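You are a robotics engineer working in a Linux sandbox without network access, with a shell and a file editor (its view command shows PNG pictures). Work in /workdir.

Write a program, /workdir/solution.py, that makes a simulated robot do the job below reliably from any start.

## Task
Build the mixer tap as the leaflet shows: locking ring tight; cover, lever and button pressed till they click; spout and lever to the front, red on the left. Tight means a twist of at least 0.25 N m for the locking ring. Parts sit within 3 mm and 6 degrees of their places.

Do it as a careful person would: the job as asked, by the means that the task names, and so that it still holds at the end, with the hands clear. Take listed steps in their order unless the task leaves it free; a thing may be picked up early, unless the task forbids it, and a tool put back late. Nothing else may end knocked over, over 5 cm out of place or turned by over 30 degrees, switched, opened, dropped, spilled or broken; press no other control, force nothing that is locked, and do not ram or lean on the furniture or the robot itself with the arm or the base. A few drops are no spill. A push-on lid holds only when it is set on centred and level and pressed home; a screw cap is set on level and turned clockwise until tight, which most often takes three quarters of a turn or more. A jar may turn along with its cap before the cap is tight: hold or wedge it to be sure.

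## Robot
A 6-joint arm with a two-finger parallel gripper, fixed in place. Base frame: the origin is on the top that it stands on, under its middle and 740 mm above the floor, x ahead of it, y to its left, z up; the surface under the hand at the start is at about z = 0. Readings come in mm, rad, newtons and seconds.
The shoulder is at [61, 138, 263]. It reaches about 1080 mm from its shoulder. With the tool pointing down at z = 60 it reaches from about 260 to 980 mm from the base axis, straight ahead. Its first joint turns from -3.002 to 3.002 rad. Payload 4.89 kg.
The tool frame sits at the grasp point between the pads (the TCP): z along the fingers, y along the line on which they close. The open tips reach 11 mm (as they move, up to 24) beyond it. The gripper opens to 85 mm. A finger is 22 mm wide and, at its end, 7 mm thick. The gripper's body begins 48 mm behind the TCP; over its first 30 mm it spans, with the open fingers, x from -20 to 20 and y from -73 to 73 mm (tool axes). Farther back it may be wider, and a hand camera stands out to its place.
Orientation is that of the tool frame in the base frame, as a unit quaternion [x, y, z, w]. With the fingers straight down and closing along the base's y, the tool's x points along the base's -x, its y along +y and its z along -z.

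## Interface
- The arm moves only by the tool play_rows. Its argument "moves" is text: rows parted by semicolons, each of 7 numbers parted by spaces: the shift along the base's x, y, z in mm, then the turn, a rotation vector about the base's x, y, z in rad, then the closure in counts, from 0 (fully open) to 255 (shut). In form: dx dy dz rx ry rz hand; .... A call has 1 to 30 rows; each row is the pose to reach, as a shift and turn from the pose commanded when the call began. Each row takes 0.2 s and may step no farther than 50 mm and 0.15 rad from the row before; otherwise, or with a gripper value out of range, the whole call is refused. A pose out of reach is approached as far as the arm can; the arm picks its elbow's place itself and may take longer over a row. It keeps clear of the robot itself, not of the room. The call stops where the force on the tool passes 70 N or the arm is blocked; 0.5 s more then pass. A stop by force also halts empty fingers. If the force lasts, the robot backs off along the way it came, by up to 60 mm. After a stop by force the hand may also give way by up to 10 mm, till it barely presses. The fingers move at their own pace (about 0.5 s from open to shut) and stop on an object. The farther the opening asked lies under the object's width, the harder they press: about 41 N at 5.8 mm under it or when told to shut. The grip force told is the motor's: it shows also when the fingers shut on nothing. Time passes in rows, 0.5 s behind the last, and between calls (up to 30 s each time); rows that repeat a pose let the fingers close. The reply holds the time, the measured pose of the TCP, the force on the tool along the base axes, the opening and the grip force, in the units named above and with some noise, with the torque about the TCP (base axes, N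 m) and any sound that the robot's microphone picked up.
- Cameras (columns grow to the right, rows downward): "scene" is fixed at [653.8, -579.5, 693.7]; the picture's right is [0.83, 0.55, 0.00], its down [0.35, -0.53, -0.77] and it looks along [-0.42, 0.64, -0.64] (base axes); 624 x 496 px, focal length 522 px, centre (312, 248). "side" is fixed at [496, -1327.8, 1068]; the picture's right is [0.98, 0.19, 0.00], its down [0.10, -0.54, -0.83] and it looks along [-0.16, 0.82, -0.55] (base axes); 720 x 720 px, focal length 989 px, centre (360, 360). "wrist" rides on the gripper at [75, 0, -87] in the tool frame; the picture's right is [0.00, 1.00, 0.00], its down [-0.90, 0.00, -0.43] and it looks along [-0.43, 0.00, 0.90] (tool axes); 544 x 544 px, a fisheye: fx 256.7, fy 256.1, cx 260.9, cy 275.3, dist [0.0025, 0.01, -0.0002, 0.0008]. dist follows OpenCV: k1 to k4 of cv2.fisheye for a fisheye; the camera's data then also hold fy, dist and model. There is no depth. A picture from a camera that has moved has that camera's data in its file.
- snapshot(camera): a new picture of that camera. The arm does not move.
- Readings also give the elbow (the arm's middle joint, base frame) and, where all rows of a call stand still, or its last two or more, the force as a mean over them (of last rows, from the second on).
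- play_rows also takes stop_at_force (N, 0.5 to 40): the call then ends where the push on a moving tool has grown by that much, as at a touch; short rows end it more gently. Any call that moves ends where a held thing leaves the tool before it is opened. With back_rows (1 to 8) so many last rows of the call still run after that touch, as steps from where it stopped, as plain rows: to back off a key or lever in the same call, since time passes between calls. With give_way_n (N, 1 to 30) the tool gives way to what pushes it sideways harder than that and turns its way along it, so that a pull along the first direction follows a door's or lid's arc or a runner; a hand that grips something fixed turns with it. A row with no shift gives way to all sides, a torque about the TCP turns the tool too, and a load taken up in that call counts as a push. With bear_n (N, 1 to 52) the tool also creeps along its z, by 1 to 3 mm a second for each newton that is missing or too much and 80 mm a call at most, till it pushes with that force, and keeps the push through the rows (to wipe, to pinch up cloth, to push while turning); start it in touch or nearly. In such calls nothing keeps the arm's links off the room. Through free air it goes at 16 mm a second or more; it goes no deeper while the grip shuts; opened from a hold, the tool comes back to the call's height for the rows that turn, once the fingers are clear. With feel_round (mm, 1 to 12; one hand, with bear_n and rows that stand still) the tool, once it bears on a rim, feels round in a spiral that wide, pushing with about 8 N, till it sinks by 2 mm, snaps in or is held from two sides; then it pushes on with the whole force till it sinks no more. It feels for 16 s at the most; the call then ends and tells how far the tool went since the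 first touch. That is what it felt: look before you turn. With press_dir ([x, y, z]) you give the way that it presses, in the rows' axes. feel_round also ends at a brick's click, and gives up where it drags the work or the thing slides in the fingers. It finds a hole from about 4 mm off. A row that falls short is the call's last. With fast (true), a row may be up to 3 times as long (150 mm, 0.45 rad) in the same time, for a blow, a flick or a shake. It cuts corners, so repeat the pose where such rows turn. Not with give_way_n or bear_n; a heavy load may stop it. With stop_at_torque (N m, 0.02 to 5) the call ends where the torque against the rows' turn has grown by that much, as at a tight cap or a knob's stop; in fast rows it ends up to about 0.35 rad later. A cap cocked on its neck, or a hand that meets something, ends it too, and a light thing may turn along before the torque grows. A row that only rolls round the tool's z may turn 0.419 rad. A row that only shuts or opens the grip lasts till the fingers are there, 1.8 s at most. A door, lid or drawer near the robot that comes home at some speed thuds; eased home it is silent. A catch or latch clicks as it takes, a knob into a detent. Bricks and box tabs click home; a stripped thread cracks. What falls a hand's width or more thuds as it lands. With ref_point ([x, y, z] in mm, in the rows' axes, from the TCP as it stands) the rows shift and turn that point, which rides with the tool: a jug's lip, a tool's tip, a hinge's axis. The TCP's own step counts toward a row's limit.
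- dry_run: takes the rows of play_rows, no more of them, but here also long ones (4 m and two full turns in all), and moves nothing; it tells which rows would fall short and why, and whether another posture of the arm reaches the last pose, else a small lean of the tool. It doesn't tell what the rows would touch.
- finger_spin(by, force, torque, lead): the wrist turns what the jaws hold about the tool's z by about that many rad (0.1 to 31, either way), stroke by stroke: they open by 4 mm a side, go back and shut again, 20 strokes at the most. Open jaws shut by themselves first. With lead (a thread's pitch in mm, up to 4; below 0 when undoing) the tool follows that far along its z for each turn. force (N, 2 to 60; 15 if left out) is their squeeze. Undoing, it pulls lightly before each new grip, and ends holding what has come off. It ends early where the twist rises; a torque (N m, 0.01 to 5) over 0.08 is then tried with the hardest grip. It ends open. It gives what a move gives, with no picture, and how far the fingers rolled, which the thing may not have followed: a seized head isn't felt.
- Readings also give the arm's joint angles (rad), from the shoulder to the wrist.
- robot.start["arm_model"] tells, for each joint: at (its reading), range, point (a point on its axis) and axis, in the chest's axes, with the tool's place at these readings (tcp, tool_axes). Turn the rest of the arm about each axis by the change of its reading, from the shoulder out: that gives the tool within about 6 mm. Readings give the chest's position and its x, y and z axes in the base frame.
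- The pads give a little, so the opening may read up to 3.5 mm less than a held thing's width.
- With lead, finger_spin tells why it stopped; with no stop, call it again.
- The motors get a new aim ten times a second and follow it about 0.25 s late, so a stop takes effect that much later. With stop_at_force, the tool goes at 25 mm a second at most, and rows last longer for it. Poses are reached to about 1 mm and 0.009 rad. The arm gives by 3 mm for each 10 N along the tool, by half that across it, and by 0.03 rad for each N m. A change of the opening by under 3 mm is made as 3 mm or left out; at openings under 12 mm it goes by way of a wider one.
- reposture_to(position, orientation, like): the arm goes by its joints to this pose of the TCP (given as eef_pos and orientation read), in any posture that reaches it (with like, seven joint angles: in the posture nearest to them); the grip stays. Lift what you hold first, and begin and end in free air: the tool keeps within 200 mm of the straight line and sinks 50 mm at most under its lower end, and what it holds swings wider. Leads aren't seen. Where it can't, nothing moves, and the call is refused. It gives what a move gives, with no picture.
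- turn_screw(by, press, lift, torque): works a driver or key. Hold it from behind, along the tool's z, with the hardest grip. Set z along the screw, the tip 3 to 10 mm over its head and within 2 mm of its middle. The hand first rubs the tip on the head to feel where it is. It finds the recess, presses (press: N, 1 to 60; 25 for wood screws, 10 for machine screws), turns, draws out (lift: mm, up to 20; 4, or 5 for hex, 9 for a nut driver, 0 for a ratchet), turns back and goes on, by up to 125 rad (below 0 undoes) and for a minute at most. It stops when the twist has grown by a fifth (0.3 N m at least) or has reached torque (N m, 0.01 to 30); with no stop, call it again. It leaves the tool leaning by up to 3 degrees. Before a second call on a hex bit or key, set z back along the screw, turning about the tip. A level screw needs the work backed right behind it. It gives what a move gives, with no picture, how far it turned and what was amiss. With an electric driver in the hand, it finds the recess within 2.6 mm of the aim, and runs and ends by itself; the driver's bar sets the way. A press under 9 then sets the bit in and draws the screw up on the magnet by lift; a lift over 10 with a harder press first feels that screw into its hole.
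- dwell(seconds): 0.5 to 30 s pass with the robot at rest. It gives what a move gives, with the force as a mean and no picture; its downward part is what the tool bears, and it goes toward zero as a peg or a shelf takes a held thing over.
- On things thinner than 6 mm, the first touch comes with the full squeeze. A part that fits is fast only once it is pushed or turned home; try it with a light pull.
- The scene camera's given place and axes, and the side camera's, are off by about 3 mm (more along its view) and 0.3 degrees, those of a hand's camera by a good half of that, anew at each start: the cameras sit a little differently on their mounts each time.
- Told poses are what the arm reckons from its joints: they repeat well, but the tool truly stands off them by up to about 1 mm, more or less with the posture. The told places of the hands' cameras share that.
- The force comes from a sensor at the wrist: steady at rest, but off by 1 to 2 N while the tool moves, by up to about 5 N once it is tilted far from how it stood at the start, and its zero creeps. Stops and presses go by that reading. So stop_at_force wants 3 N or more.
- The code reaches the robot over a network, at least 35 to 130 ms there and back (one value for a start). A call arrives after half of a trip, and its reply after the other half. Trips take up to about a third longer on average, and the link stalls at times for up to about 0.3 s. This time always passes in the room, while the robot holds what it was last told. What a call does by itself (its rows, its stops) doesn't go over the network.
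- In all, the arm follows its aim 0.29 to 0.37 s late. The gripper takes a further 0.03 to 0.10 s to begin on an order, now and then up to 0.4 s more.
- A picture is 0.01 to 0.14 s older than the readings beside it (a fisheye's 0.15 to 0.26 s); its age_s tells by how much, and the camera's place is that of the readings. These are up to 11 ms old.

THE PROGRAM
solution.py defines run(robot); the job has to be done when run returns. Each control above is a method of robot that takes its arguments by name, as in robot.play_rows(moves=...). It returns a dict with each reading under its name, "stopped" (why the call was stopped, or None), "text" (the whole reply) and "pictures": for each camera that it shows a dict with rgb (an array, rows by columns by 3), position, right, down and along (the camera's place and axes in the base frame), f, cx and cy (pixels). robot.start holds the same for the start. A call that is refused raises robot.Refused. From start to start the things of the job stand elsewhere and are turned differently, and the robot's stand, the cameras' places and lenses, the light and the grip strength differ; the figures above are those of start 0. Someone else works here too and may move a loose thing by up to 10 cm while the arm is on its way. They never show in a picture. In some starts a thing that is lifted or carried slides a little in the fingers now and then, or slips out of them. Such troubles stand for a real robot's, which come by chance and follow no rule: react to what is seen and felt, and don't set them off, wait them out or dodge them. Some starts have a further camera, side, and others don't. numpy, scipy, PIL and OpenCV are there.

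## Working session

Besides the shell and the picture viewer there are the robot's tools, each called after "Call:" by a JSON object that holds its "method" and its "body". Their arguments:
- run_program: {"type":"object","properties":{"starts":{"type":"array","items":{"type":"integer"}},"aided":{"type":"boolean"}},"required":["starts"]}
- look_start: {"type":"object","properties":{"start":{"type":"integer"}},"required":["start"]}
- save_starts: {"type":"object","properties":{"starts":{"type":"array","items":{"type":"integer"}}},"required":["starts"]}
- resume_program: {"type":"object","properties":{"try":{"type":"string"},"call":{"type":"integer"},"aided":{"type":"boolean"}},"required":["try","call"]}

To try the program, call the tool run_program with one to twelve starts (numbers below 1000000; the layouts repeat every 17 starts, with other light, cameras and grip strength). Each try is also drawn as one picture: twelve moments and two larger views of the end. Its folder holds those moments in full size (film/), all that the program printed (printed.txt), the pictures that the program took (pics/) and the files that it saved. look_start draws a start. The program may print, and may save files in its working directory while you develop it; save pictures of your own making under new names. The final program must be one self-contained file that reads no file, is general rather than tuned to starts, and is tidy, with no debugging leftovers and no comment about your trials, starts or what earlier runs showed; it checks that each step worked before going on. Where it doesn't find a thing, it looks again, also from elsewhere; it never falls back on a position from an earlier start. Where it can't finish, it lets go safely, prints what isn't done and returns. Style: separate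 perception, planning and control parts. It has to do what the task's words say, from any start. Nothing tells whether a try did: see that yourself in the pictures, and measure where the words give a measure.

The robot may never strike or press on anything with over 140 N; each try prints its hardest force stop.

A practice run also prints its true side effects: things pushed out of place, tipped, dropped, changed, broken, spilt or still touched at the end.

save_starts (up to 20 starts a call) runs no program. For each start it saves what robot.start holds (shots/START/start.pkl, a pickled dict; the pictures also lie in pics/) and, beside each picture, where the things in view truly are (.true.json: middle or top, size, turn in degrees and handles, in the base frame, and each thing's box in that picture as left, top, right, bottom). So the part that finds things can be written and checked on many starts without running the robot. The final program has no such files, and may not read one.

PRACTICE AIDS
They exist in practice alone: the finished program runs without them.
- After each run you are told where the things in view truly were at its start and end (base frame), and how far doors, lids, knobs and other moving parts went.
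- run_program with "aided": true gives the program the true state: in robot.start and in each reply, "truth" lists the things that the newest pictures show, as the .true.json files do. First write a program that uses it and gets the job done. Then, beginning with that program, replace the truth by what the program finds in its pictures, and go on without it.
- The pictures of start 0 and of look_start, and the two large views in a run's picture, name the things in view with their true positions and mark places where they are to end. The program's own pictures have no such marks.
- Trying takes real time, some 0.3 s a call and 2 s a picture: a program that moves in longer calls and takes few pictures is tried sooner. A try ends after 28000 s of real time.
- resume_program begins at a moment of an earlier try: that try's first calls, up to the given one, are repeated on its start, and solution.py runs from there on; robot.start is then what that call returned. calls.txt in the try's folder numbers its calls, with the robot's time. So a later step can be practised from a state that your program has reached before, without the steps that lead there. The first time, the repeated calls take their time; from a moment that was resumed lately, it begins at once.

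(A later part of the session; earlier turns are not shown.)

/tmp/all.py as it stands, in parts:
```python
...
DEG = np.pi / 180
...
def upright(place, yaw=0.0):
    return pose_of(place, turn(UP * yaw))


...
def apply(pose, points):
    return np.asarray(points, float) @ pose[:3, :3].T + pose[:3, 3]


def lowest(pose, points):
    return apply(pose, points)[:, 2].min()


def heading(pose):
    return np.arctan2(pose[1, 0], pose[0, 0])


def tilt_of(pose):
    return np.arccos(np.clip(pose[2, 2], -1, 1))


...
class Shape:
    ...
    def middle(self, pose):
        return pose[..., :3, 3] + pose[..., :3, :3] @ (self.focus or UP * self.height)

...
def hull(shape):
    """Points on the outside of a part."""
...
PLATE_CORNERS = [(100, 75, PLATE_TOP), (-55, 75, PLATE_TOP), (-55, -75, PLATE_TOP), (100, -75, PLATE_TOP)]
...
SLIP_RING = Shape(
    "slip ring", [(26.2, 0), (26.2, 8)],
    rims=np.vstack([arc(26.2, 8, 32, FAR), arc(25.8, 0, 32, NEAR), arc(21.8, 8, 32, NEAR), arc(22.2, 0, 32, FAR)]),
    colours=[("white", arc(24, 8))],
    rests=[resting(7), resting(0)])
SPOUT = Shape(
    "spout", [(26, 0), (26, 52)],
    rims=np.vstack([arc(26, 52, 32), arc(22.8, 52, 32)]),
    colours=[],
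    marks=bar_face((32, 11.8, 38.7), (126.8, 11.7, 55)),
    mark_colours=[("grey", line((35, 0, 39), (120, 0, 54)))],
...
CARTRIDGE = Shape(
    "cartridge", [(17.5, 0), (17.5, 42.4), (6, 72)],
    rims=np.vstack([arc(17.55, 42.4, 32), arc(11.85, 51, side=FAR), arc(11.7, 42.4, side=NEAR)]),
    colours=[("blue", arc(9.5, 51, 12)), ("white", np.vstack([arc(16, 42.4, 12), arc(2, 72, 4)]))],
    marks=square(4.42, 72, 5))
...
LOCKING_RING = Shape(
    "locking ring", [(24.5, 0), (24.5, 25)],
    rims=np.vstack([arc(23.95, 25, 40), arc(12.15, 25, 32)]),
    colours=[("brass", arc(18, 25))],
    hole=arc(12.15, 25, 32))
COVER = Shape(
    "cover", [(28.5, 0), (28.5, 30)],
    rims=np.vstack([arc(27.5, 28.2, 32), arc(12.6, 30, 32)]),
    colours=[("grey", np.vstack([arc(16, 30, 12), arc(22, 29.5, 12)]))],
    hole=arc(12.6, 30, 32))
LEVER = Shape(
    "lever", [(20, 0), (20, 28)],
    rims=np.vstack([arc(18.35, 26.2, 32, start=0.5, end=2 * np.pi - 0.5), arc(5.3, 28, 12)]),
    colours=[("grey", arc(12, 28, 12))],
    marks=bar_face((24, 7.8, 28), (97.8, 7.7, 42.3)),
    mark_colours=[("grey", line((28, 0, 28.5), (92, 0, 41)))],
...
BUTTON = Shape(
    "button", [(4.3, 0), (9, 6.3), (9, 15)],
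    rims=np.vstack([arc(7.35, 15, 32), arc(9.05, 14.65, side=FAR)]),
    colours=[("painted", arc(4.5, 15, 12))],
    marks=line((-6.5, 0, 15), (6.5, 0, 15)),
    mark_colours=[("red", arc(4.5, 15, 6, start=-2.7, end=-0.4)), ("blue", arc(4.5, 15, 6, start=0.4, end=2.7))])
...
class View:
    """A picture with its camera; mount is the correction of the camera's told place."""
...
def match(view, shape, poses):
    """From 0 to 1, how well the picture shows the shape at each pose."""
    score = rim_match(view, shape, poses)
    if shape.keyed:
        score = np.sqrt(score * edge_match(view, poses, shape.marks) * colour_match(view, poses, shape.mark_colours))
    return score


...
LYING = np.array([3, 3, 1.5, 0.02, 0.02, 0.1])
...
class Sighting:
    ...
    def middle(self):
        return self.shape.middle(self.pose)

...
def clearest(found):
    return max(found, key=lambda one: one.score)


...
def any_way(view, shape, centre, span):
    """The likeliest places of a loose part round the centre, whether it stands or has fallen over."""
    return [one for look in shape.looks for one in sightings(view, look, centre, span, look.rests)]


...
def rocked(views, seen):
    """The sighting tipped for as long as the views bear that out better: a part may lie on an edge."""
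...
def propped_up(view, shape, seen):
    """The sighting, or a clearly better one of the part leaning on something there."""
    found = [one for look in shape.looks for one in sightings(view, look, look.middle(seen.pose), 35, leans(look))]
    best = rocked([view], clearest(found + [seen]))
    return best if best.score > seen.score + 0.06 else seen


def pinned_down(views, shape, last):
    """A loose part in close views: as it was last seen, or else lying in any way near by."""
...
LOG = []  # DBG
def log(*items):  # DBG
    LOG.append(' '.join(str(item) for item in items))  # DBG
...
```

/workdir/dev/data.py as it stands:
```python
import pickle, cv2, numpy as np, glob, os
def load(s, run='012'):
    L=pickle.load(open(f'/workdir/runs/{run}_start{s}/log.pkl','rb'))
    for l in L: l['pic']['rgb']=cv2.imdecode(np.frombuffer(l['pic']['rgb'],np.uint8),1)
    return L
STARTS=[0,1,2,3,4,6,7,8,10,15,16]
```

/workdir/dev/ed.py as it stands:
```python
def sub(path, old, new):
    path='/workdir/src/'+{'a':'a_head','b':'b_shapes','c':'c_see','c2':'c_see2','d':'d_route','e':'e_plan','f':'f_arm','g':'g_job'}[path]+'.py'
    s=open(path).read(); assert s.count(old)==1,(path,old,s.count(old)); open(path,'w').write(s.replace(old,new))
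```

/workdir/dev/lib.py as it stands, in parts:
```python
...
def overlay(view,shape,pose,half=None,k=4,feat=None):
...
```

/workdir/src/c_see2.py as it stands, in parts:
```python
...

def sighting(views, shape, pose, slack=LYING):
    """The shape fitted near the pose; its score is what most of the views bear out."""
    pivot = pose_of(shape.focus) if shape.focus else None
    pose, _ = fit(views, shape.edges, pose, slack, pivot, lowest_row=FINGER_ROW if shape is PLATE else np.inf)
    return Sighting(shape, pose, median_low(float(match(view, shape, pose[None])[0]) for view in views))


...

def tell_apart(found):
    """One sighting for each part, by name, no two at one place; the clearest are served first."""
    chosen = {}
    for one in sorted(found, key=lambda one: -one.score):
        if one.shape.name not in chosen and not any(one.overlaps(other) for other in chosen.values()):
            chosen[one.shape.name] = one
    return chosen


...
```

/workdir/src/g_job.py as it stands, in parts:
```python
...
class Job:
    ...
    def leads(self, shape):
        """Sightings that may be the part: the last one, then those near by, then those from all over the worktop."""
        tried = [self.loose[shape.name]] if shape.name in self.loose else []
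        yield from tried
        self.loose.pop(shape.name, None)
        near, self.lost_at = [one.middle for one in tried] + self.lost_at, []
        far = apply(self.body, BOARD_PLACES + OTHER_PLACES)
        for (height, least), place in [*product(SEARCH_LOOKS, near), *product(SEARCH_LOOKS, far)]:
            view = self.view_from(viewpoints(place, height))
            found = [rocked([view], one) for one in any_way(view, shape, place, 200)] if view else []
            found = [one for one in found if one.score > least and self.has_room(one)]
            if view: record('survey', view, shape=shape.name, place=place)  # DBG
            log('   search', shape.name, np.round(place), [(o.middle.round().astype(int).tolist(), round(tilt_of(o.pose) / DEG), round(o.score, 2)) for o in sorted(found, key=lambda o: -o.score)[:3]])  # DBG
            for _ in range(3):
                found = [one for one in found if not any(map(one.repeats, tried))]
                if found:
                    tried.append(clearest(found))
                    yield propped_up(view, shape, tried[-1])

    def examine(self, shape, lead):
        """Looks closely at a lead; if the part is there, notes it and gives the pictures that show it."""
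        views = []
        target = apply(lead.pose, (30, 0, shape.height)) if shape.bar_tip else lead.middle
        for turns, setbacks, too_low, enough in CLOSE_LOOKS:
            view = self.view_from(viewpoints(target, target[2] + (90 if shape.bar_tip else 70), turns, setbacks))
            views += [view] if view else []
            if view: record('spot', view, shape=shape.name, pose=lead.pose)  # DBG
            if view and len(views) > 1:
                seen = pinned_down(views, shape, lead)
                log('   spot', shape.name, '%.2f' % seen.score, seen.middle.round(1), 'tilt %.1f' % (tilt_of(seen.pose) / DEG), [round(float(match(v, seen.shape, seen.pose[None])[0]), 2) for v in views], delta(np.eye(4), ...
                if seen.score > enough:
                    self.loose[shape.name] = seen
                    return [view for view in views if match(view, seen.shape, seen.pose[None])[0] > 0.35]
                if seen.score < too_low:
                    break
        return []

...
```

Call:
{"method": "run_program", "body": {"starts": [156,157,158,159,160,161,162,163,164,165,166,167]}}

```text
start 156: the program ran to its end; ended at 512 s after 274 calls; force stops 0; side effects: none; picture: runs/068_start156/film.png
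truly, at the start (base frame, mm): slip ring middle [-10.0, 363.0, 19.0], turned -54.0 degrees; swivel spout middle [130.0, 310.0, 35.0], turned -54.0 degrees; ceramic cartridge middle [107.0, 387.0, 44.0], turned 105.0 degrees; locking ring middle [452.0, 57.0, 21.0], turned -39.0 degrees; dome cover middle [400.0, -72.0, 23.0], turned -169.0 degrees; tap lever middle [575.0, -20.0, 30.0], turned 82.0 degrees; index button middle [395.0, 34.0, 16.0], turned -10.0 degrees; leaflet middle [440.0, 341.0, 133.0], turned -45.0 degrees; tap body middle [283.0, 184.0, 53.0], turned -45.0 degrees
truly, at the end (base frame, mm): slip ring middle [299.0, 201.0, 39.0], turned -92.0 degrees; swivel spout middle [263.0, 165.0, 70.0], turned -46.0 degrees; ceramic cartridge middle [298.0, 199.0, 111.0], turned -45.0 degrees; locking ring middle [299.0, 200.0, 108.0], turned -6.0 degrees; dome cover middle [299.0, 200.0, 111.0], turned -93.0 degrees; tap lever middle [271.0, 172.0, 153.0], turned -45.0 degrees; index button middle [299.0, 200.0, 160.0], turned -45.0 degrees; tap body middle [283.0, 184.0, 53.0], turned -45.0 degrees; leaflet middle [440.0, 341.0, 133.0], turned -45.0 degrees; spout board middle [76.0, 345.0, 19.0], turned -54.0 degrees; lever board middle [477.0, -25.0, 11.0], turned -45.0 degrees
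The tap is built.

start 157: the program ran to its end; ended at 533 s after 281 calls; force stops 0; side effects: none; picture: runs/068_start157/film.png
truly, at the start (base frame, mm): slip ring middle [2.0, 315.0, 19.0], turned -58.0 degrees; swivel spout middle [139.0, 252.0, 35.0], turned -58.0 degrees; ceramic cartridge middle [85.0, 418.0, 44.0], turned 39.0 degrees; locking ring middle [468.0, -17.0, 21.0], turned -162.0 degrees; dome cover middle [520.0, -137.0, 23.0], turned 43.0 degrees; tap lever middle [637.0, -101.0, 30.0], turned 100.0 degrees; index button middle [385.0, -54.0, 16.0], turned -103.0 degrees; leaflet middle [468.0, 313.0, 133.0], turned -44.0 degrees; tap body middle [319.0, 149.0, 53.0], turned -45.0 degrees; lever board middle [501.0, -69.0, 11.0], turned -50.0 degrees
truly, at the end (base frame, mm): slip ring middle [334.0, 165.0, 39.0], turned -90.0 degrees; swivel spout middle [296.0, 130.0, 70.0], turned -47.0 degrees; ceramic cartridge middle [332.0, 164.0, 111.0], turned -42.0 degrees; locking ring middle [333.0, 165.0, 108.0], turned -94.0 degrees; dome cover middle [333.0, 165.0, 111.0], turned 118.0 degrees; tap lever middle [305.0, 136.0, 153.0], turned -45.0 degrees; index button middle [333.0, 165.0, 160.0], turned -45.0 degrees; tap body middle [317.0, 149.0, 53.0], turned -45.0 degrees; leaflet middle [468.0, 313.0, 133.0], turned -44.0 degrees; spout board middle [88.0, 291.0, 19.0], turned -58.0 degrees; lever board middle [505.0, -71.0, 11.0], turned -51.0 degrees
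Trying again: the arm was stopped on its way.
The tap is built.

start 158: the program ran to its end; ended at 889 s after 665 calls; force stops 0; side effects: none; picture: runs/068_start158/film.png
truly, at the start (base frame, mm): slip ring middle [214.0, 327.0, 19.0], turned -102.0 degrees; swivel spout middle [270.0, 188.0, 35.0], turned -101.0 degrees; ceramic cartridge middle [343.0, 246.0, 44.0], turned 175.0 degrees; locking ring middle [346.0, -258.0, 21.0], turned -86.0 degrees; dome cover middle [255.0, -411.0, 23.0], turned -14.0 degrees; tap lever middle [385.0, -348.0, 30.0], turned 104.0 degrees; index button middle [394.0, -271.0, 16.0], turned 93.0 degrees; spout board middle [260.0, 252.0, 19.0], turned -102.0 degrees; leaflet middle [552.0, -1.0, 133.0], turned -90.0 degrees
truly, at the end (base frame, mm): slip ring middle [354.0, -20.0, 39.0], turned -146.0 degrees; swivel spout middle [302.0, -19.0, 70.0], turned -91.0 degrees; ceramic cartridge middle [351.0, -19.0, 111.0], turned -89.0 degrees; locking ring middle [353.0, -19.0, 108.0], turned -53.0 degrees; dome cover middle [353.0, -19.0, 111.0], turned 75.0 degrees; tap lever middle [338.0, -240.0, 30.0], turned 52.0 degrees; index button middle [372.0, -215.0, 16.0], turned -3.0 degrees; lever board middle [296.0, -332.0, 11.0], turned -86.0 degrees; tap body middle [330.0, -19.0, 53.0], turned -90.0 degrees
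Trying again: the fallen lever is out of reach.
Trying again: the fallen lever is out of reach.
Trying again: the fingers met something beside the lever.
Trying again: the fallen lever is out of reach.
Trying again: the fallen lever is out of reach.
Trying again: the fingers met something beside the lever.
Trying again: the fallen lever is out of reach.
Trying again: the fallen lever is out of reach.
Trying again: the arm was stopped on its way.
Trying again: the arm was stopped on its way.
Trying again: the arm was stopped on its way.
Trying again: the fallen lever is out of reach.
Stopped: the lever could not be fitted. Not done: lever, button.

start 159: the program ran to its end; ended at 470 s after 267 calls; force stops 0; side effects: none; picture: runs/068_start159/film.png
truly, at the start (base frame, mm): slip ring middle [848.0, -214.0, 19.0], turned -168.0 degrees; swivel spout middle [744.0, -322.0, 35.0], turned -167.0 degrees; ceramic cartridge middle [820.0, -290.0, 44.0], turned -68.0 degrees; locking ring middle [304.0, -221.0, 21.0], turned -137.0 degrees; dome cover middle [257.0, -389.0, 23.0], turned -74.0 degrees; tap lever middle [134.0, -322.0, 30.0], turned -23.0 degrees; index button middle [238.0, -214.0, 16.0], turned 77.0 degrees; tap body middle [480.0, -330.0, 53.0], turned -180.0 degrees; leaflet middle [479.0, -558.0, 133.0], turned -180.0 degrees; lever board middle [195.0, -320.0, 11.0], turned -180.0 degrees
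truly, at the end (base frame, mm): slip ring middle [480.0, -354.0, 39.0], turned 171.0 degrees; swivel spout middle [481.0, -302.0, 70.0], turned 179.0 degrees; ceramic cartridge middle [480.0, -352.0, 111.0], turned 180.0 degrees; locking ring middle [480.0, -353.0, 108.0], turned -174.0 degrees; dome cover middle [480.0, -353.0, 111.0], turned -76.0 degrees; tap lever middle [479.0, -314.0, 153.0], turned -179.0 degrees; index button middle [480.0, -354.0, 160.0], turned -180.0 degrees; tap body middle [480.0, -331.0, 53.0], turned 180.0 degrees; leaflet middle [479.0, -558.0, 133.0], turned -180.0 degrees; lever board middle [195.0, -320.0, 11.0], turned -180.0 degrees; spout board middle [798.0, -287.0, 19.0], turned -168.0 degrees
The tap is built.

start 160: the program ran to its end; ended at 451 s after 247 calls; force stops 0; side effects: none; picture: runs/068_start160/film.png
truly, at the start (base frame, mm): slip ring middle [223.0, 462.0, 19.0], turned -113.0 degrees; swivel spout middle [251.0, 314.0, 35.0], turned -113.0 degrees; ceramic cartridge middle [356.0, 343.0, 44.0], turned -37.0 degrees; locking ring middle [354.0, -147.0, 21.0], turned -86.0 degrees; dome cover middle [234.0, -233.0, 23.0], turned 69.0 degrees; tap lever middle [364.0, -296.0, 30.0], turned 88.0 degrees; index button middle [299.0, -172.0, 16.0], turned 160.0 degrees; leaflet middle [558.0, 38.0, 133.0], turned -92.0 degrees; spout board middle [253.0, 379.0, 19.0], turned -113.0 degrees; tap body middle [331.0, 80.0, 53.0], turned -90.0 degrees
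truly, at the end (base frame, mm): slip ring middle [354.0, 79.0, 39.0], turned -171.0 degrees; swivel spout middle [302.0, 81.0, 70.0], turned -92.0 degrees; ceramic cartridge middle [352.0, 79.0, 111.0], turned -90.0 degrees; locking ring middle [353.0, 80.0, 108.0], turned -76.0 degrees; dome cover middle [353.0, 80.0, 111.0], turned 143.0 degrees; tap lever middle [313.0, 79.0, 153.0], turned -90.0 degrees; index button middle [353.0, 79.0, 160.0], turned -89.0 degrees; tap body middle [330.0, 80.0, 53.0], turned -90.0 degrees; leaflet middle [558.0, 38.0, 133.0], turned -92.0 degrees; spout board middle [253.0, 379.0, 19.0], turned -113.0 degrees; lever board middle [304.0, -244.0, 11.0], turned -95.0 degrees
The tap is built.

start 161: the program ran to its end; ended at 478 s after 276 calls; force stops 0; side effects: none; picture: runs/068_start161/film.png
truly, at the start (base frame, mm): slip ring middle [832.0, -216.0, 19.0], turned 167.0 degrees; swivel spout middle [692.0, -269.0, 35.0], turned 167.0 degrees; ceramic cartridge middle [845.0, -301.0, 44.0], turned 88.0 degrees; locking ring middle [148.0, -252.0, 21.0], turned -10.0 degrees; dome cover middle [236.0, -256.0, 23.0], turned 20.0 degrees; tap lever middle [118.0, -347.0, 30.0], turned 97.0 degrees; index button middle [210.0, -323.0, 16.0], turned -116.0 degrees
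truly, at the end (base frame, mm): slip ring middle [480.0, -354.0, 39.0], turned 116.0 degrees; swivel spout middle [480.0, -302.0, 70.0], turned 179.0 degrees; ceramic cartridge middle [479.0, -352.0, 111.0], turned 180.0 degrees; locking ring middle [480.0, -353.0, 108.0], turned -39.0 degrees; dome cover middle [480.0, -353.0, 111.0], turned 6.0 degrees; tap lever middle [479.0, -313.0, 153.0], turned -179.0 degrees; index button middle [479.0, -353.0, 160.0], turned -178.0 degrees; tap body middle [480.0, -331.0, 53.0], turned 180.0 degrees; leaflet middle [449.0, -536.0, 133.0], turned -177.0 degrees; spout board middle [755.0, -260.0, 19.0], turned 167.0 degrees; lever board middle [198.0, -284.0, 11.0], turned -176.0 degrees
The tap is built.

start 162: the program ran to its end; ended at 460 s after 255 calls; force stops 0; side effects: none; picture: runs/068_start162/film.png
truly, at the start (base frame, mm): slip ring middle [231.0, 856.0, 19.0], turned -104.0 degrees; swivel spout middle [281.0, 714.0, 35.0], turned -104.0 degrees; ceramic cartridge middle [227.0, 793.0, 44.0], turned -13.0 degrees; locking ring middle [389.0, 302.0, 21.0], turned 99.0 degrees; dome cover middle [397.0, 90.0, 23.0], turned 17.0 degrees; tap lever middle [316.0, 103.0, 30.0], turned -2.0 degrees; index button middle [405.0, 180.0, 16.0], turned 143.0 degrees; tap body middle [331.0, 480.0, 53.0], turned -90.0 degrees; spout board middle [274.0, 778.0, 19.0], turned -104.0 degrees; leaflet middle [554.0, 481.0, 133.0], turned -89.0 degrees
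truly, at the end (base frame, mm): slip ring middle [354.0, 479.0, 39.0], turned 163.0 degrees; swivel spout middle [303.0, 480.0, 70.0], turned -91.0 degrees; ceramic cartridge middle [352.0, 480.0, 111.0], turned -90.0 degrees; locking ring middle [353.0, 480.0, 108.0], turned 68.0 degrees; dome cover middle [353.0, 480.0, 111.0], turned 17.0 degrees; tap lever middle [314.0, 480.0, 153.0], turned -90.0 degrees; index button middle [354.0, 480.0, 160.0], turned -89.0 degrees; tap body middle [331.0, 480.0, 53.0], turned -90.0 degrees; leaflet middle [554.0, 481.0, 133.0], turned -89.0 degrees; lever board middle [309.0, 200.0, 11.0], turned -92.0 degrees; spout board middle [273.0, 778.0, 19.0], turned -104.0 degrees
The tap is built.

start 163: the program ran to its end; ended at 529 s after 269 calls; force stops 0; side effects: none; picture: runs/068_start163/film.png
truly, at the start (base frame, mm): slip ring middle [240.0, 418.0, 19.0], turned -104.0 degrees; swivel spout middle [291.0, 277.0, 35.0], turned -104.0 degrees; ceramic cartridge middle [357.0, 343.0, 44.0], turned 136.0 degrees; locking ring middle [322.0, -113.0, 21.0], turned 3.0 degrees; dome cover middle [407.0, -217.0, 23.0], turned 0.0 degrees; tap lever middle [379.0, -324.0, 30.0], turned 58.0 degrees; index button middle [321.0, -234.0, 16.0], turned 152.0 degrees; leaflet middle [551.0, 83.0, 133.0], turned -90.0 degrees; lever board middle [299.0, -200.0, 11.0], turned -93.0 degrees; tap body middle [331.0, 80.0, 53.0], turned -90.0 degrees
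truly, at the end (base frame, mm): slip ring middle [354.0, 80.0, 39.0], turned -158.0 degrees; swivel spout middle [302.0, 80.0, 70.0], turned -91.0 degrees; ceramic cartridge middle [352.0, 80.0, 111.0], turned -89.0 degrees; locking ring middle [353.0, 80.0, 108.0], turned 30.0 degrees; dome cover middle [353.0, 80.0, 111.0], turned -9.0 degrees; tap lever middle [314.0, 79.0, 153.0], turned -89.0 degrees; index button middle [354.0, 80.0, 160.0], turned -90.0 degrees; tap body middle [331.0, 80.0, 53.0], turned -90.0 degrees; leaflet middle [551.0, 83.0, 133.0], turned -90.0 degrees; spout board middle [283.0, 341.0, 19.0], turned -104.0 degrees; lever board middle [299.0, -200.0, 11.0], turned -93.0 degrees
Trying again: the fingers met something beside the lever.
The tap is built.

start 164: the program ran to its end; ended at 534 s after 296 calls; force stops 0; side effects: none; picture: runs/068_start164/film.png
truly, at the start (base frame, mm): slip ring middle [235.0, 315.0, 19.0], turned -84.0 degrees; swivel spout middle [330.0, 200.0, 35.0], turned -84.0 degrees; ceramic cartridge middle [305.0, 276.0, 44.0], turned -133.0 degrees; locking ring middle [381.0, -287.0, 21.0], turned 25.0 degrees; dome cover middle [285.0, -306.0, 23.0], turned 64.0 degrees; tap lever middle [345.0, -390.0, 30.0], turned -87.0 degrees; index button middle [235.0, -387.0, 16.0], turned -119.0 degrees; leaflet middle [558.0, -24.0, 133.0], turned -91.0 degrees; tap body middle [331.0, -20.0, 53.0], turned -90.0 degrees; lever board middle [311.0, -312.0, 11.0], turned -87.0 degrees
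truly, at the end (base frame, mm): slip ring middle [353.0, -19.0, 39.0], turned -90.0 degrees; swivel spout middle [302.0, -19.0, 70.0], turned -91.0 degrees; ceramic cartridge middle [352.0, -19.0, 111.0], turned -88.0 degrees; locking ring middle [353.0, -19.0, 108.0], turned 36.0 degrees; dome cover middle [353.0, -19.0, 111.0], turned 142.0 degrees; tap lever middle [313.0, -20.0, 153.0], turned -89.0 degrees; index button middle [353.0, -19.0, 160.0], turned -87.0 degrees; tap body middle [331.0, -19.0, 53.0], turned -90.0 degrees; leaflet middle [558.0, -24.0, 133.0], turned -91.0 degrees; spout board middle [302.0, 257.0, 19.0], turned -84.0 degrees; lever board middle [311.0, -312.0, 11.0], turned -87.0 degrees
Trying again: the slip ring sits too crooked in the fingers.
Trying again: the arm was stopped on its way.
The tap is built.

start 165: the program ran to its end; ended at 492 s after 253 calls; force stops 0; side effects: none; picture: runs/068_start165/film.png
truly, at the start (base frame, mm): slip ring middle [245.0, 264.0, 19.0], turned -96.0 degrees; swivel spout middle [316.0, 131.0, 35.0], turned -95.0 degrees; ceramic cartridge middle [363.0, 209.0, 44.0], turned -21.0 degrees; locking ring middle [291.0, -370.0, 21.0], turned -15.0 degrees; dome cover middle [231.0, -510.0, 23.0], turned 98.0 degrees; tap lever middle [350.0, -485.0, 30.0], turned -90.0 degrees; index button middle [387.0, -427.0, 16.0], turned 160.0 degrees; leaflet middle [552.0, -120.0, 133.0], turned -90.0 degrees; tap body middle [330.0, -120.0, 53.0], turned -90.0 degrees; lever board middle [320.0, -405.0, 11.0], turned -90.0 degrees
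truly, at the end (base frame, mm): slip ring middle [353.0, -120.0, 39.0], turned -124.0 degrees; swivel spout middle [302.0, -119.0, 70.0], turned -90.0 degrees; ceramic cartridge middle [352.0, -119.0, 111.0], turned -89.0 degrees; locking ring middle [353.0, -119.0, 108.0], turned 34.0 degrees; dome cover middle [353.0, -119.0, 111.0], turned -142.0 degrees; tap lever middle [313.0, -119.0, 153.0], turned -91.0 degrees; index button middle [353.0, -119.0, 160.0], turned -90.0 degrees; tap body middle [330.0, -119.0, 53.0], turned -90.0 degrees; leaflet middle [552.0, -120.0, 133.0], turned -90.0 degrees; lever board middle [320.0, -405.0, 11.0], turned -90.0 degrees; spout board middle [298.0, 193.0, 19.0], turned -96.0 degrees
The tap is built.

start 166: the program ran to its end; ended at 510 s after 276 calls; force stops 0; side effects: none; picture: runs/068_start166/film.png
truly, at the start (base frame, mm): slip ring middle [-6.0, 321.0, 19.0], turned -49.0 degrees; swivel spout middle [138.0, 280.0, 35.0], turned -49.0 degrees; ceramic cartridge middle [89.0, 441.0, 44.0], turned 136.0 degrees; locking ring middle [496.0, 10.0, 21.0], turned 53.0 degrees; dome cover middle [470.0, -131.0, 23.0], turned -173.0 degrees; tap lever middle [562.0, -103.0, 30.0], turned -133.0 degrees; index button middle [412.0, -67.0, 16.0], turned -89.0 degrees; leaflet middle [522.0, 250.0, 133.0], turned -39.0 degrees; tap body middle [319.0, 149.0, 53.0], turned -45.0 degrees; spout board middle [82.0, 310.0, 19.0], turned -49.0 degrees
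truly, at the end (base frame, mm): slip ring middle [334.0, 165.0, 39.0], turned -68.0 degrees; swivel spout middle [298.0, 129.0, 70.0], turned -46.0 degrees; ceramic cartridge middle [333.0, 164.0, 111.0], turned -45.0 degrees; locking ring middle [334.0, 165.0, 108.0], turned 88.0 degrees; dome cover middle [334.0, 165.0, 111.0], turned -84.0 degrees; tap lever middle [306.0, 136.0, 153.0], turned -45.0 degrees; index button middle [334.0, 165.0, 160.0], turned -46.0 degrees; tap body middle [318.0, 149.0, 53.0], turned -45.0 degrees; leaflet middle [522.0, 250.0, 133.0], turned -39.0 degrees; spout board middle [82.0, 310.0, 19.0], turned -49.0 degrees; lever board middle [486.0, -97.0, 11.0], turned -38.0 degrees
Trying again: the fingers met something beside the cover.
The tap is built.

start 167: the program ran to its end; ended at 472 s after 256 calls; force stops 0; side effects: none; picture: runs/068_start167/film.png
truly, at the start (base frame, mm): slip ring middle [779.0, -245.0, 19.0], turned -179.0 degrees; swivel spout middle [656.0, -330.0, 35.0], turned -179.0 degrees; ceramic cartridge middle [720.0, -320.0, 44.0], turned -84.0 degrees; locking ring middle [275.0, -398.0, 21.0], turned 123.0 degrees; dome cover middle [260.0, -239.0, 23.0], turned -18.0 degrees; tap lever middle [148.0, -393.0, 30.0], turned -37.0 degrees; index button middle [287.0, -311.0, 16.0], turned -69.0 degrees; tap body middle [480.0, -330.0, 53.0], turned -180.0 degrees; lever board middle [188.0, -316.0, 11.0], turned -180.0 degrees; leaflet middle [480.0, -552.0, 133.0], turned -180.0 degrees
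truly, at the end (base frame, mm): slip ring middle [480.0, -354.0, 39.0], turned 90.0 degrees; swivel spout middle [481.0, -302.0, 70.0], turned 178.0 degrees; ceramic cartridge middle [480.0, -351.0, 111.0], turned -180.0 degrees; locking ring middle [480.0, -353.0, 108.0], turned 90.0 degrees; dome cover middle [480.0, -353.0, 111.0], turned -33.0 degrees; tap lever middle [479.0, -312.0, 153.0], turned -179.0 degrees; index button middle [480.0, -352.0, 160.0], turned 179.0 degrees; tap body middle [480.0, -330.0, 53.0], turned 180.0 degrees; leaflet middle [480.0, -552.0, 133.0], turned -180.0 degrees; spout board middle [715.0, -306.0, 19.0], turned -179.0 degrees; lever board middle [188.0, -316.0, 11.0], turned -180.0 degrees
The tap is built.
```

```bash
cd /workdir; python3 - <<'EOF'
import glob
from PIL import Image, ImageDraw
a=sorted(glob.glob('runs/068_start158/pics/*wrist.png'))
print(len(a),[f.split('/')[-1][:3] for f in a[26:]])
fs=a[30:54]
W=260; im=Image.new('RGB',(W*6,W*4))
for i,f in enumerate(fs):
    b=Image.open(f).crop((90,40,450,400)).resize((W,W)); ImageDraw.Draw(b).text((3,3),f.split('/')[-1][:3],fill='yellow'); im.paste(b,(i%6*W,i//6*W))
im.save('/tmp/a.png')
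EOF
```

```text
83 ['163', '166', '169', '179', '207', '210', '214', '224', '240', '243', '246', '250', '253', '256', '272', '276', '279', '283', '288', '292', '296', '300', '305', '309', '414', '417', '420', '525', '528', '531', '539', '543', '546', '550', '553', '556', '561', '564', '567', '591', '594', '597', '601', '604', '607', '612', '615', '618', '633', '636', '640', '655', '658', '661', '677', '680', '683']
```

View /tmp/a.png

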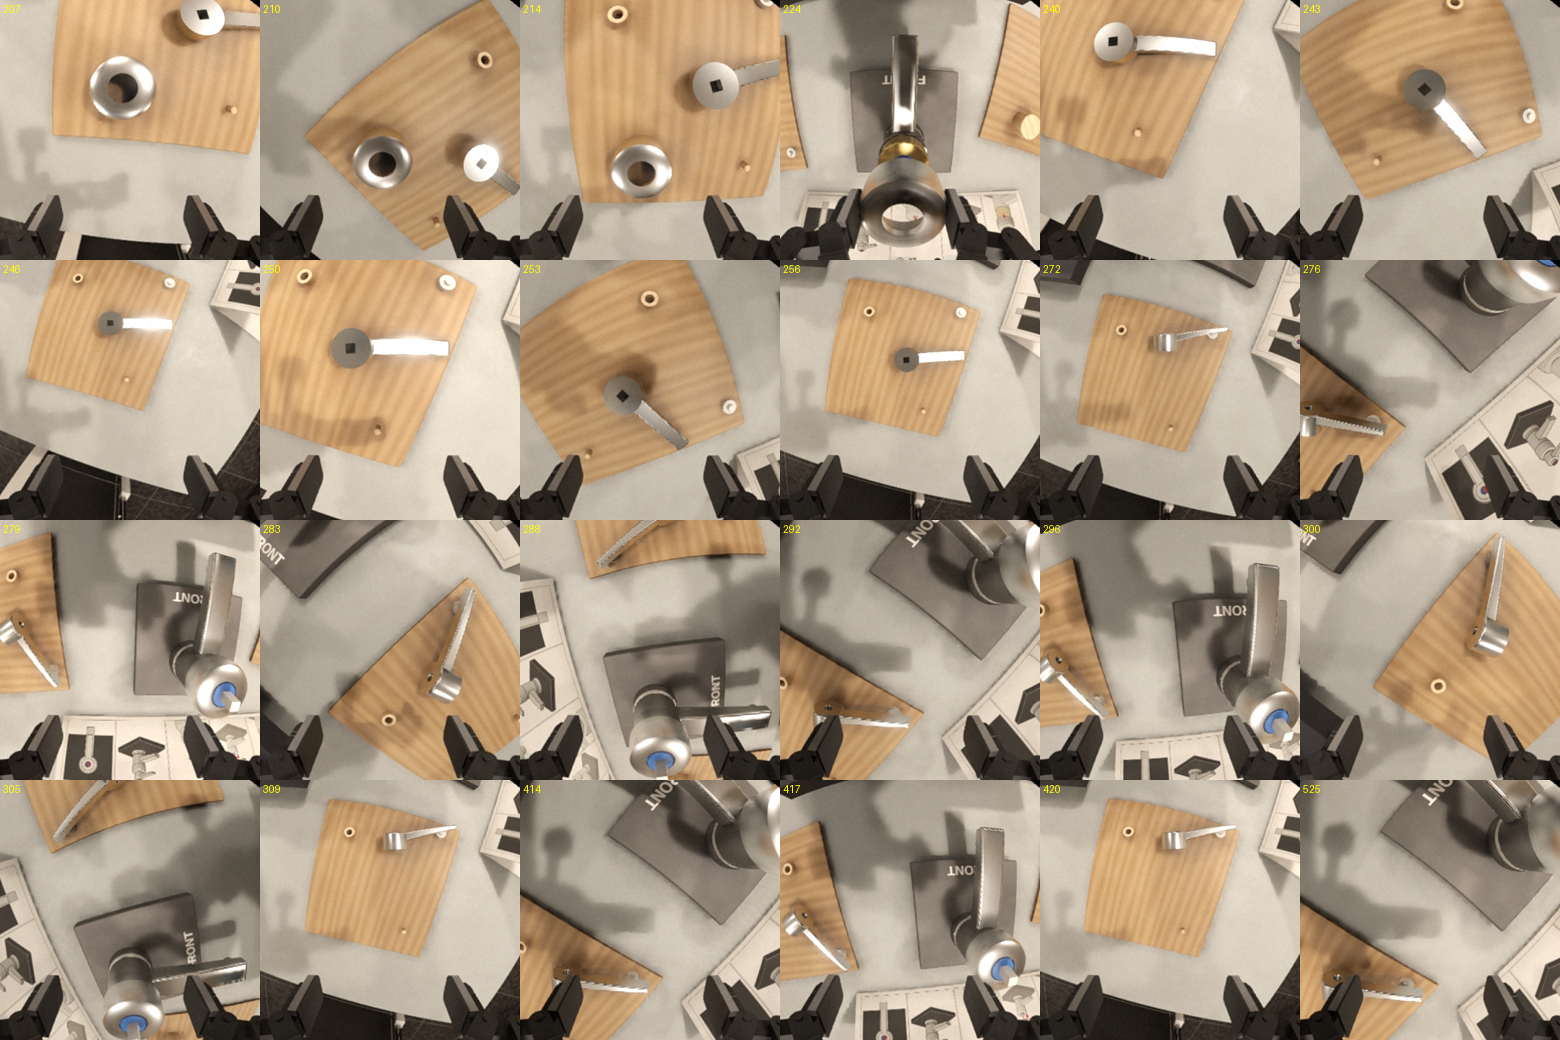

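```bash
cd /workdir; python3 - <<'EOF'
import glob
from PIL import Image, ImageDraw
a=sorted(glob.glob('runs/068_start158/pics/*wrist.png'))
fs=[a[7],a[8],a[25],a[26],a[27],a[28]]+a[54:72]
W=260; im=Image.new('RGB',(W*6,W*4))
for i,f in enumerate(fs):
    b=Image.open(f).crop((60,20,480,440)).resize((W,W)); ImageDraw.Draw(b).text((3,3),f.split('/')[-1][:3],fill='yellow'); im.paste(b,(i%6*W,i//6*W))
im.save('/tmp/a.png')
EOF
sed -n 225,275p runs/068_start158/calls.txt | tr '\n' ';'
```

```text
225 444.0 s play_rows;226 445.1 s play_rows;227 448.8 s play_rows;228 452.0 s play_rows;229 453.3 s play_rows;230 456.4 s play_rows;231 457.9 s play_rows;232 457.9 s dry_run;233 461.8 s play_rows;234 462.7 s play_rows;235 462.8 s snapshot;236 478.6 s dry_run;237 480.9 s play_rows;238 481.0 s snapshot;239 481.2 s dry_run;240 483.5 s play_rows;241 483.5 s snapshot;242 491.9 s dry_run;243 495.6 s play_rows;244 497.1 s play_rows;245 497.2 s snapshot;246 505.3 s dry_run;247 509.0 s play_rows;248 512.7 s play_rows;249 512.8 s snapshot;250 525.4 s dry_run;251 529.1 s play_rows;252 530.6 s play_rows;253 530.7 s snapshot;254 530.9 s dry_run;255 533.2 s play_rows;256 533.2 s snapshot;257 541.9 s dry_run;258 545.6 s play_rows;259 547.1 s play_rows;260 547.2 s snapshot;261 555.7 s dry_run;262 559.5 s play_rows;263 563.2 s play_rows;264 563.2 s snapshot;265 572.2 s dry_run;266 575.9 s play_rows;267 577.8 s play_rows;268 577.9 s snapshot;269 579.8 s dry_run;270 580.0 s dry_run;271 580.1 s dry_run;272 580.2 s dry_run;273 580.4 s dry_run;274 580.5 s dry_run;275 580.7 s dry_run;
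```

View /tmp/a.png

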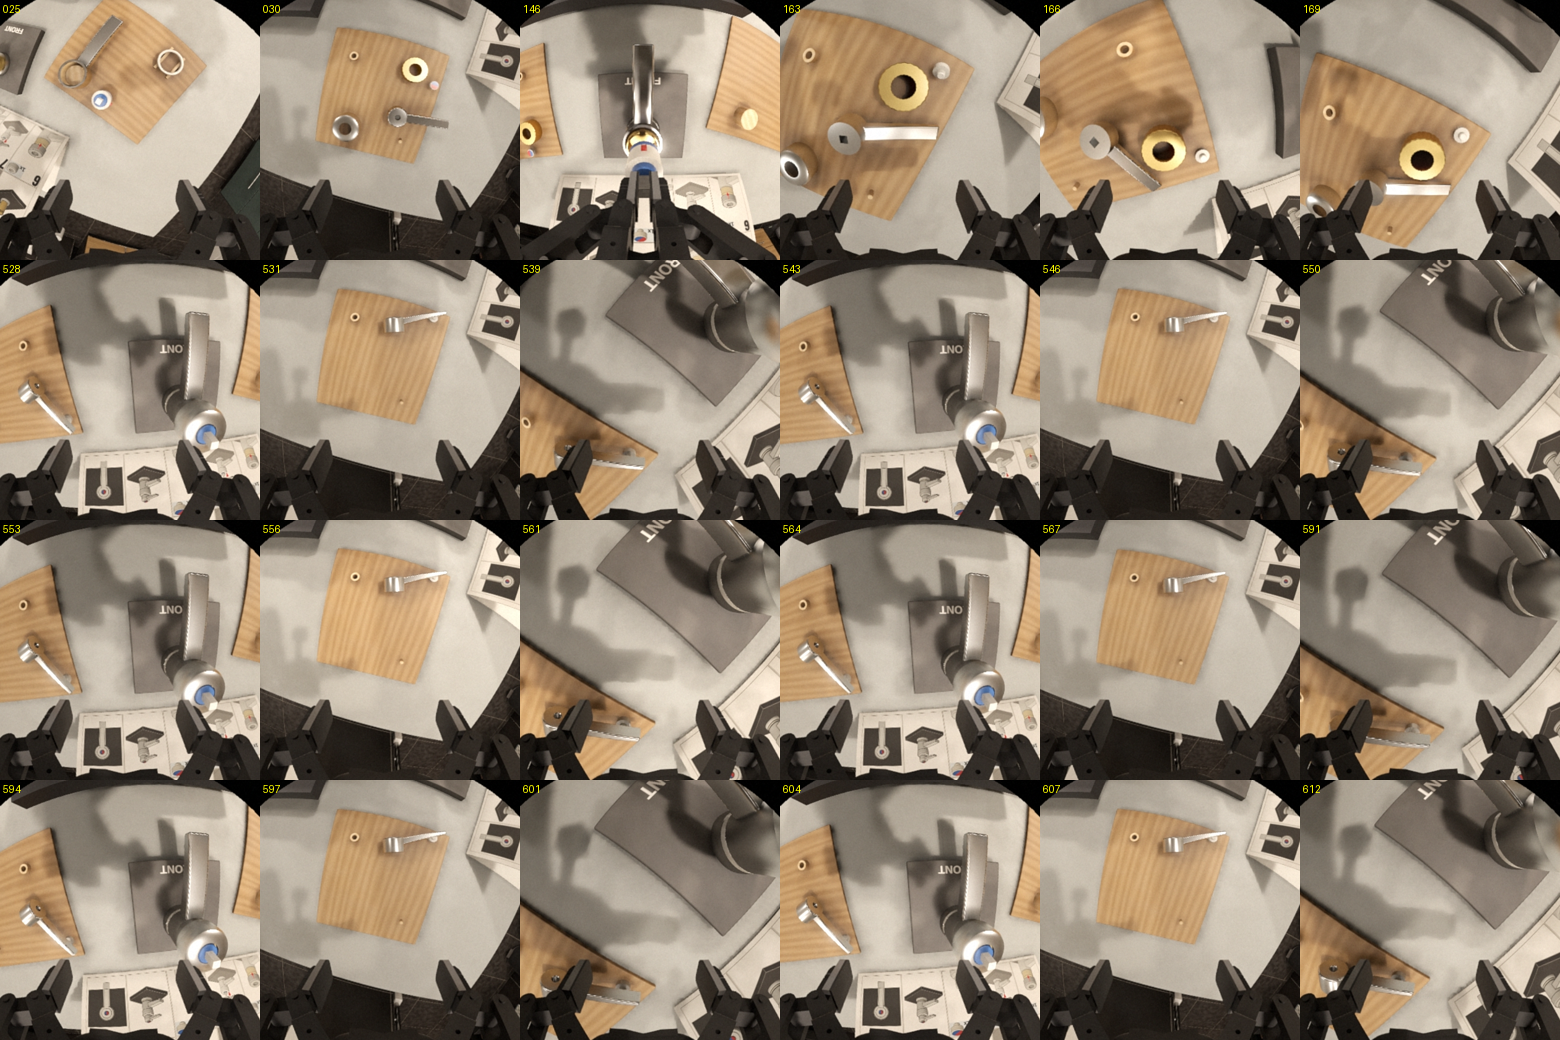

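```bash
cd /workdir/dev; cat lib.py | head -40; cat > /tmp/q.py <<'EOF'
from lib import *
import json
from PIL import Image
def V(n,run='068_start158'):
    p=f'/workdir/runs/{run}/pics/{n:03d}_wrist'
    d=json.load(open(p+'.json')); d['rgb']=np.asarray(Image.open(p+'.png').convert('RGB')); return View(d)
v=V(272); print(v.pose[:3,3])
found=[rocked([v],o) for o in any_way(v,LEVER,np.array([330.,-250,30]),200)]
for o in sorted(found,key=lambda o:-o.score)[:6]: print(o.middle.round(),round(tilt_of(o.pose)/DEG),round(heading(o.pose)/DEG),round(o.score,2))
lead=propped_up(v,LEVER,clearest(found)); print('lead',lead.middle.round(),lead.score)
ims=[cv2.resize(overlay(v,lead.shape,lead.pose),(400,400))]
for ns in ((276,279,283,288),(292,296,300,305),(414,417)):
    vs=[V(n) for n in ns]
    lead=pinned_down(vs,LEVER,lead); print(lead.middle.round(),round(tilt_of(lead.pose)/DEG),round(lead.score,2),[round(float(match(x,lead.shape,lead.pose[None])[0]),2) for x in vs])
ims+=[cv2.resize(overlay(x,lead.shape,lead.pose),(400,400)) for x in vs]
Image.fromarray(np.hstack(ims)).save('/tmp/a.png')
EOF
python3 - < /tmp/q.py
```

```text
import sys,glob
exec(''.join(open(f).read() for f in sorted(glob.glob('/workdir/src/[abc]_*.py'))))
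from data import *
from cam import tile
TN={'tap body':(BODY,22.5),'slip ring':(SLIP_RING,0),'swivel spout':(SPOUT,51),'ceramic cartridge':(CARTRIDGE,1.5),'locking ring':(LOCKING_RING,0),'dome cover':(COVER,0),'tap lever':(LEVER,40),'index button':(BUTTON,0)}
def true_pose(T,n):
    t=T[n];sh,off=TN[n];f=np.radians(t['yaw']-90)
    return upright(np.array(t['centre'])*[1,1,0]-unit(f)*off,f)@(shifted(sh.rests[0],UP*8) if sh is not BODY else np.eye(4))
def overlay(view,shape,pose,half=None,k=4,feat=None):
    P,_,sh=view.facing(pose[None],shape.edges if feat is None else feat);u=view.project(P)[sh]
    c=(u.max(0)+u.min(0))/2; half=half or int(np.ptp(u,axis=0).max()/2+12); k=400/(2*half)
    u0=c-half
    M=np.array([[k,0,-k*u0[0]],[0,k,-k*u0[1]]],float)
    im=cv2.warpAffine(np.clip(view.image*165,0,255).astype(np.uint8),M,(400,400),flags=cv2.INTER_CUBIC)
    for q in (u-u0)*k:
        if np.all(np.abs(q)<5000): cv2.circle(im,(int(round(q[0]*8)),int(round(q[1]*8))),10,(255,0,255),-1,cv2.LINE_AA,3)
    return im
[ 304.4 -270.1  337.7]
[ 383. -101.   39.] 33 -176 0.56
[ 345. -232.   25.] 90 23 0.49
[ 526. -142.   35.] 1 -162 0.48
[270. -94.  34.] 13 -16 0.47
[383. -95.  38.] 165 174 0.46
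[271. -98.  40.] 24 1 0.45
lead [ 380. -109.   42.] 0.7226575851548355
[ 347. -101.    9.] 86 0.35 [0.36, 0.35, 0.3, 0.38]
[ 349. -102.   10.] 85 0.33 [0.33, 0.37, 0.0, 0.34]
[342. -87.  16.] 89 0.39 [0.4, 0.39]
```

View /tmp/a.png

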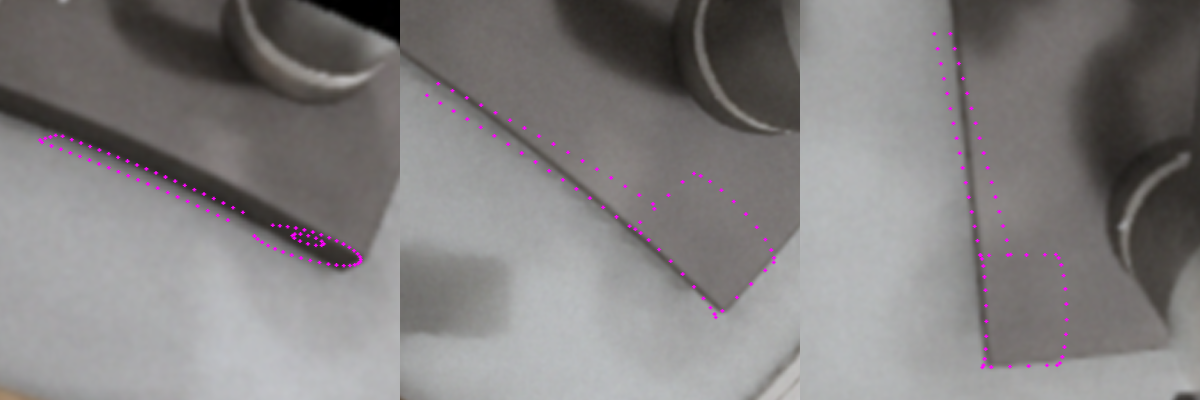

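```bash
cd /workdir/dev; cat > /tmp/e.py <<'EOF'
from ed import sub
sub('c2','''def tell_apart(found):''','''def is_sunk(seen, body):
    """Whether a sighting reaches into the worktop or the tap's plate, and so can't be a real part."""
    points = apply(np.linalg.inv(body) @ seen.pose, hull(seen.shape))
    inside = np.hstack([np.max(PLATE_CORNERS, axis=0) - points, (points - np.min(PLATE_CORNERS, axis=0))[:, :2]])
    log('   sunk %.1f' % max(inside.min(axis=1).max(), -points[:, 2].min()))  # DBG
    return max(inside.min(axis=1).max(), -points[:, 2].min()) > 7


def tell_apart(found):''')
sub('c2','''def sighting(views, shape, pose, slack=LYING):''','''def likeliest(found, expected):
    return max(found, key=lambda one: one.score - np.linalg.norm((one.middle - expected)[:2]) / 1500)


def sighting(views, shape, pose, slack=LYING):''')
sub('g','tried.append(clearest(found))','tried.append(likeliest(found, place))')
sub('g','''                if seen.score > enough:
''','''                if seen.score > enough and not is_sunk(seen, self.body):
''')
EOF
python3 - < /tmp/e.py; cat > /tmp/q2.py <<'EOF'
exec(open('/tmp/q.py').read().split("v=V(272)")[0])
import re,os
for sh in (SLIP_RING,SPOUT,CARTRIDGE,LOCKING_RING,COVER,LEVER,BUTTON):
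    print(sh.name,[round(lowest(r,hull(l)),1) for l in sh.looks for r in l.rests])
body=upright((353,-19,0),np.pi)
v=V(272)
found=[rocked([v],o) for o in any_way(v,LEVER,np.array([330.,-250,30]),200)]
print('likeliest',likeliest(found,np.array([340.,-235,28])).middle.round())
lead=propped_up(v,LEVER,clearest(found))
for ns in ((276,279,283,288),(292,296,300,305),(414,417),(525,528),(539,543),(561,564),(591,594),(601,604)):
    lead=pinned_down([V(n) for n in ns],LEVER,lead); print(lead.middle.round(),round(lead.score,2),is_sunk(lead,body),LOG[-1])
worst={}
for run,starts in (('064',range(132,144)),('061',range(120,132))):
  for s in starts:
    m=re.search(r'^body \[(.*?)\] (\S+)',open(f'/workdir/runs/{run}_start{s}/log.txt').read(),re.M)
    b=upright([float(x) for x in m[1].split()],float(m[2])*DEG)
    import pickle
    for r in pickle.load(open(f'/workdir/runs/{run}_start{s}/log.pkl','rb')):
        if r['tag']=='above':
            sh=[x for x in (SLIP_RING,SPOUT,CARTRIDGE,LOCKING_RING,COVER,LEVER,BUTTON) if x.name==r['shape']][0]
            is_sunk(Sighting(sh,r['pose'],1),b); worst[sh.name]=max(worst.get(sh.name,-99),float(LOG[-1].split()[1]))
print(worst)
EOF
python3 - < /tmp/q2.py; cd ..; awk '$2>425 && $2<466' runs/068_start158/calls.txt | tr '\n' ';'
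```

```text
slip ring [np.float64(7.0), np.float64(0.0)]
spout [np.float64(-0.0), np.float64(0.0), np.float64(15.4), np.float64(0.1), np.float64(0.1)]
cartridge [np.float64(0.0), np.float64(0.3)]
locking ring [np.float64(0.0), np.float64(0.5), np.float64(-0.0)]
cover [np.float64(0.0), np.float64(0.5), np.float64(-0.0)]
lever [np.float64(0.0), np.float64(0.0), np.float64(0.1), np.float64(0.1), np.float64(-0.2)]
button [np.float64(0.0), np.float64(0.1), np.float64(0.1), np.float64(0.2), np.float64(-0.0)]
likeliest [ 345. -232.   25.]
[ 347. -101.    9.] 0.35 True    sunk 10.0
[ 349. -102.   10.] 0.33 True    sunk 11.4
[342. -87.  16.] 0.39 True    sunk 17.2
[341. -87.  17.] 0.36 True    sunk 16.1
[338. -88.  18.] 0.38 True    sunk 11.8
[339. -88.  17.] 0.37 True    sunk 15.3
[339. -88.  16.] 0.36 True    sunk 16.1
[347. -87.  12.] 0.37 True    sunk 23.7
{'slip ring': -11.8, 'spout': -3.7, 'cartridge': -6.4, 'locking ring': 1.4, 'cover': -6.3, 'lever': -4.3, 'button': -6.2}
218 430.4 s dry_run;219 432.7 s play_rows;220 432.8 s snapshot;221 434.9 s dry_run;222 436.8 s play_rows;223 441.3 s play_rows;224 442.4 s play_rows;225 444.0 s play_rows;226 445.1 s play_rows;227 448.8 s play_rows;228 452.0 s play_rows;229 453.3 s play_rows;230 456.4 s play_rows;231 457.9 s play_rows;232 457.9 s dry_run;233 461.8 s play_rows;234 462.7 s play_rows;235 462.8 s snapshot;
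```

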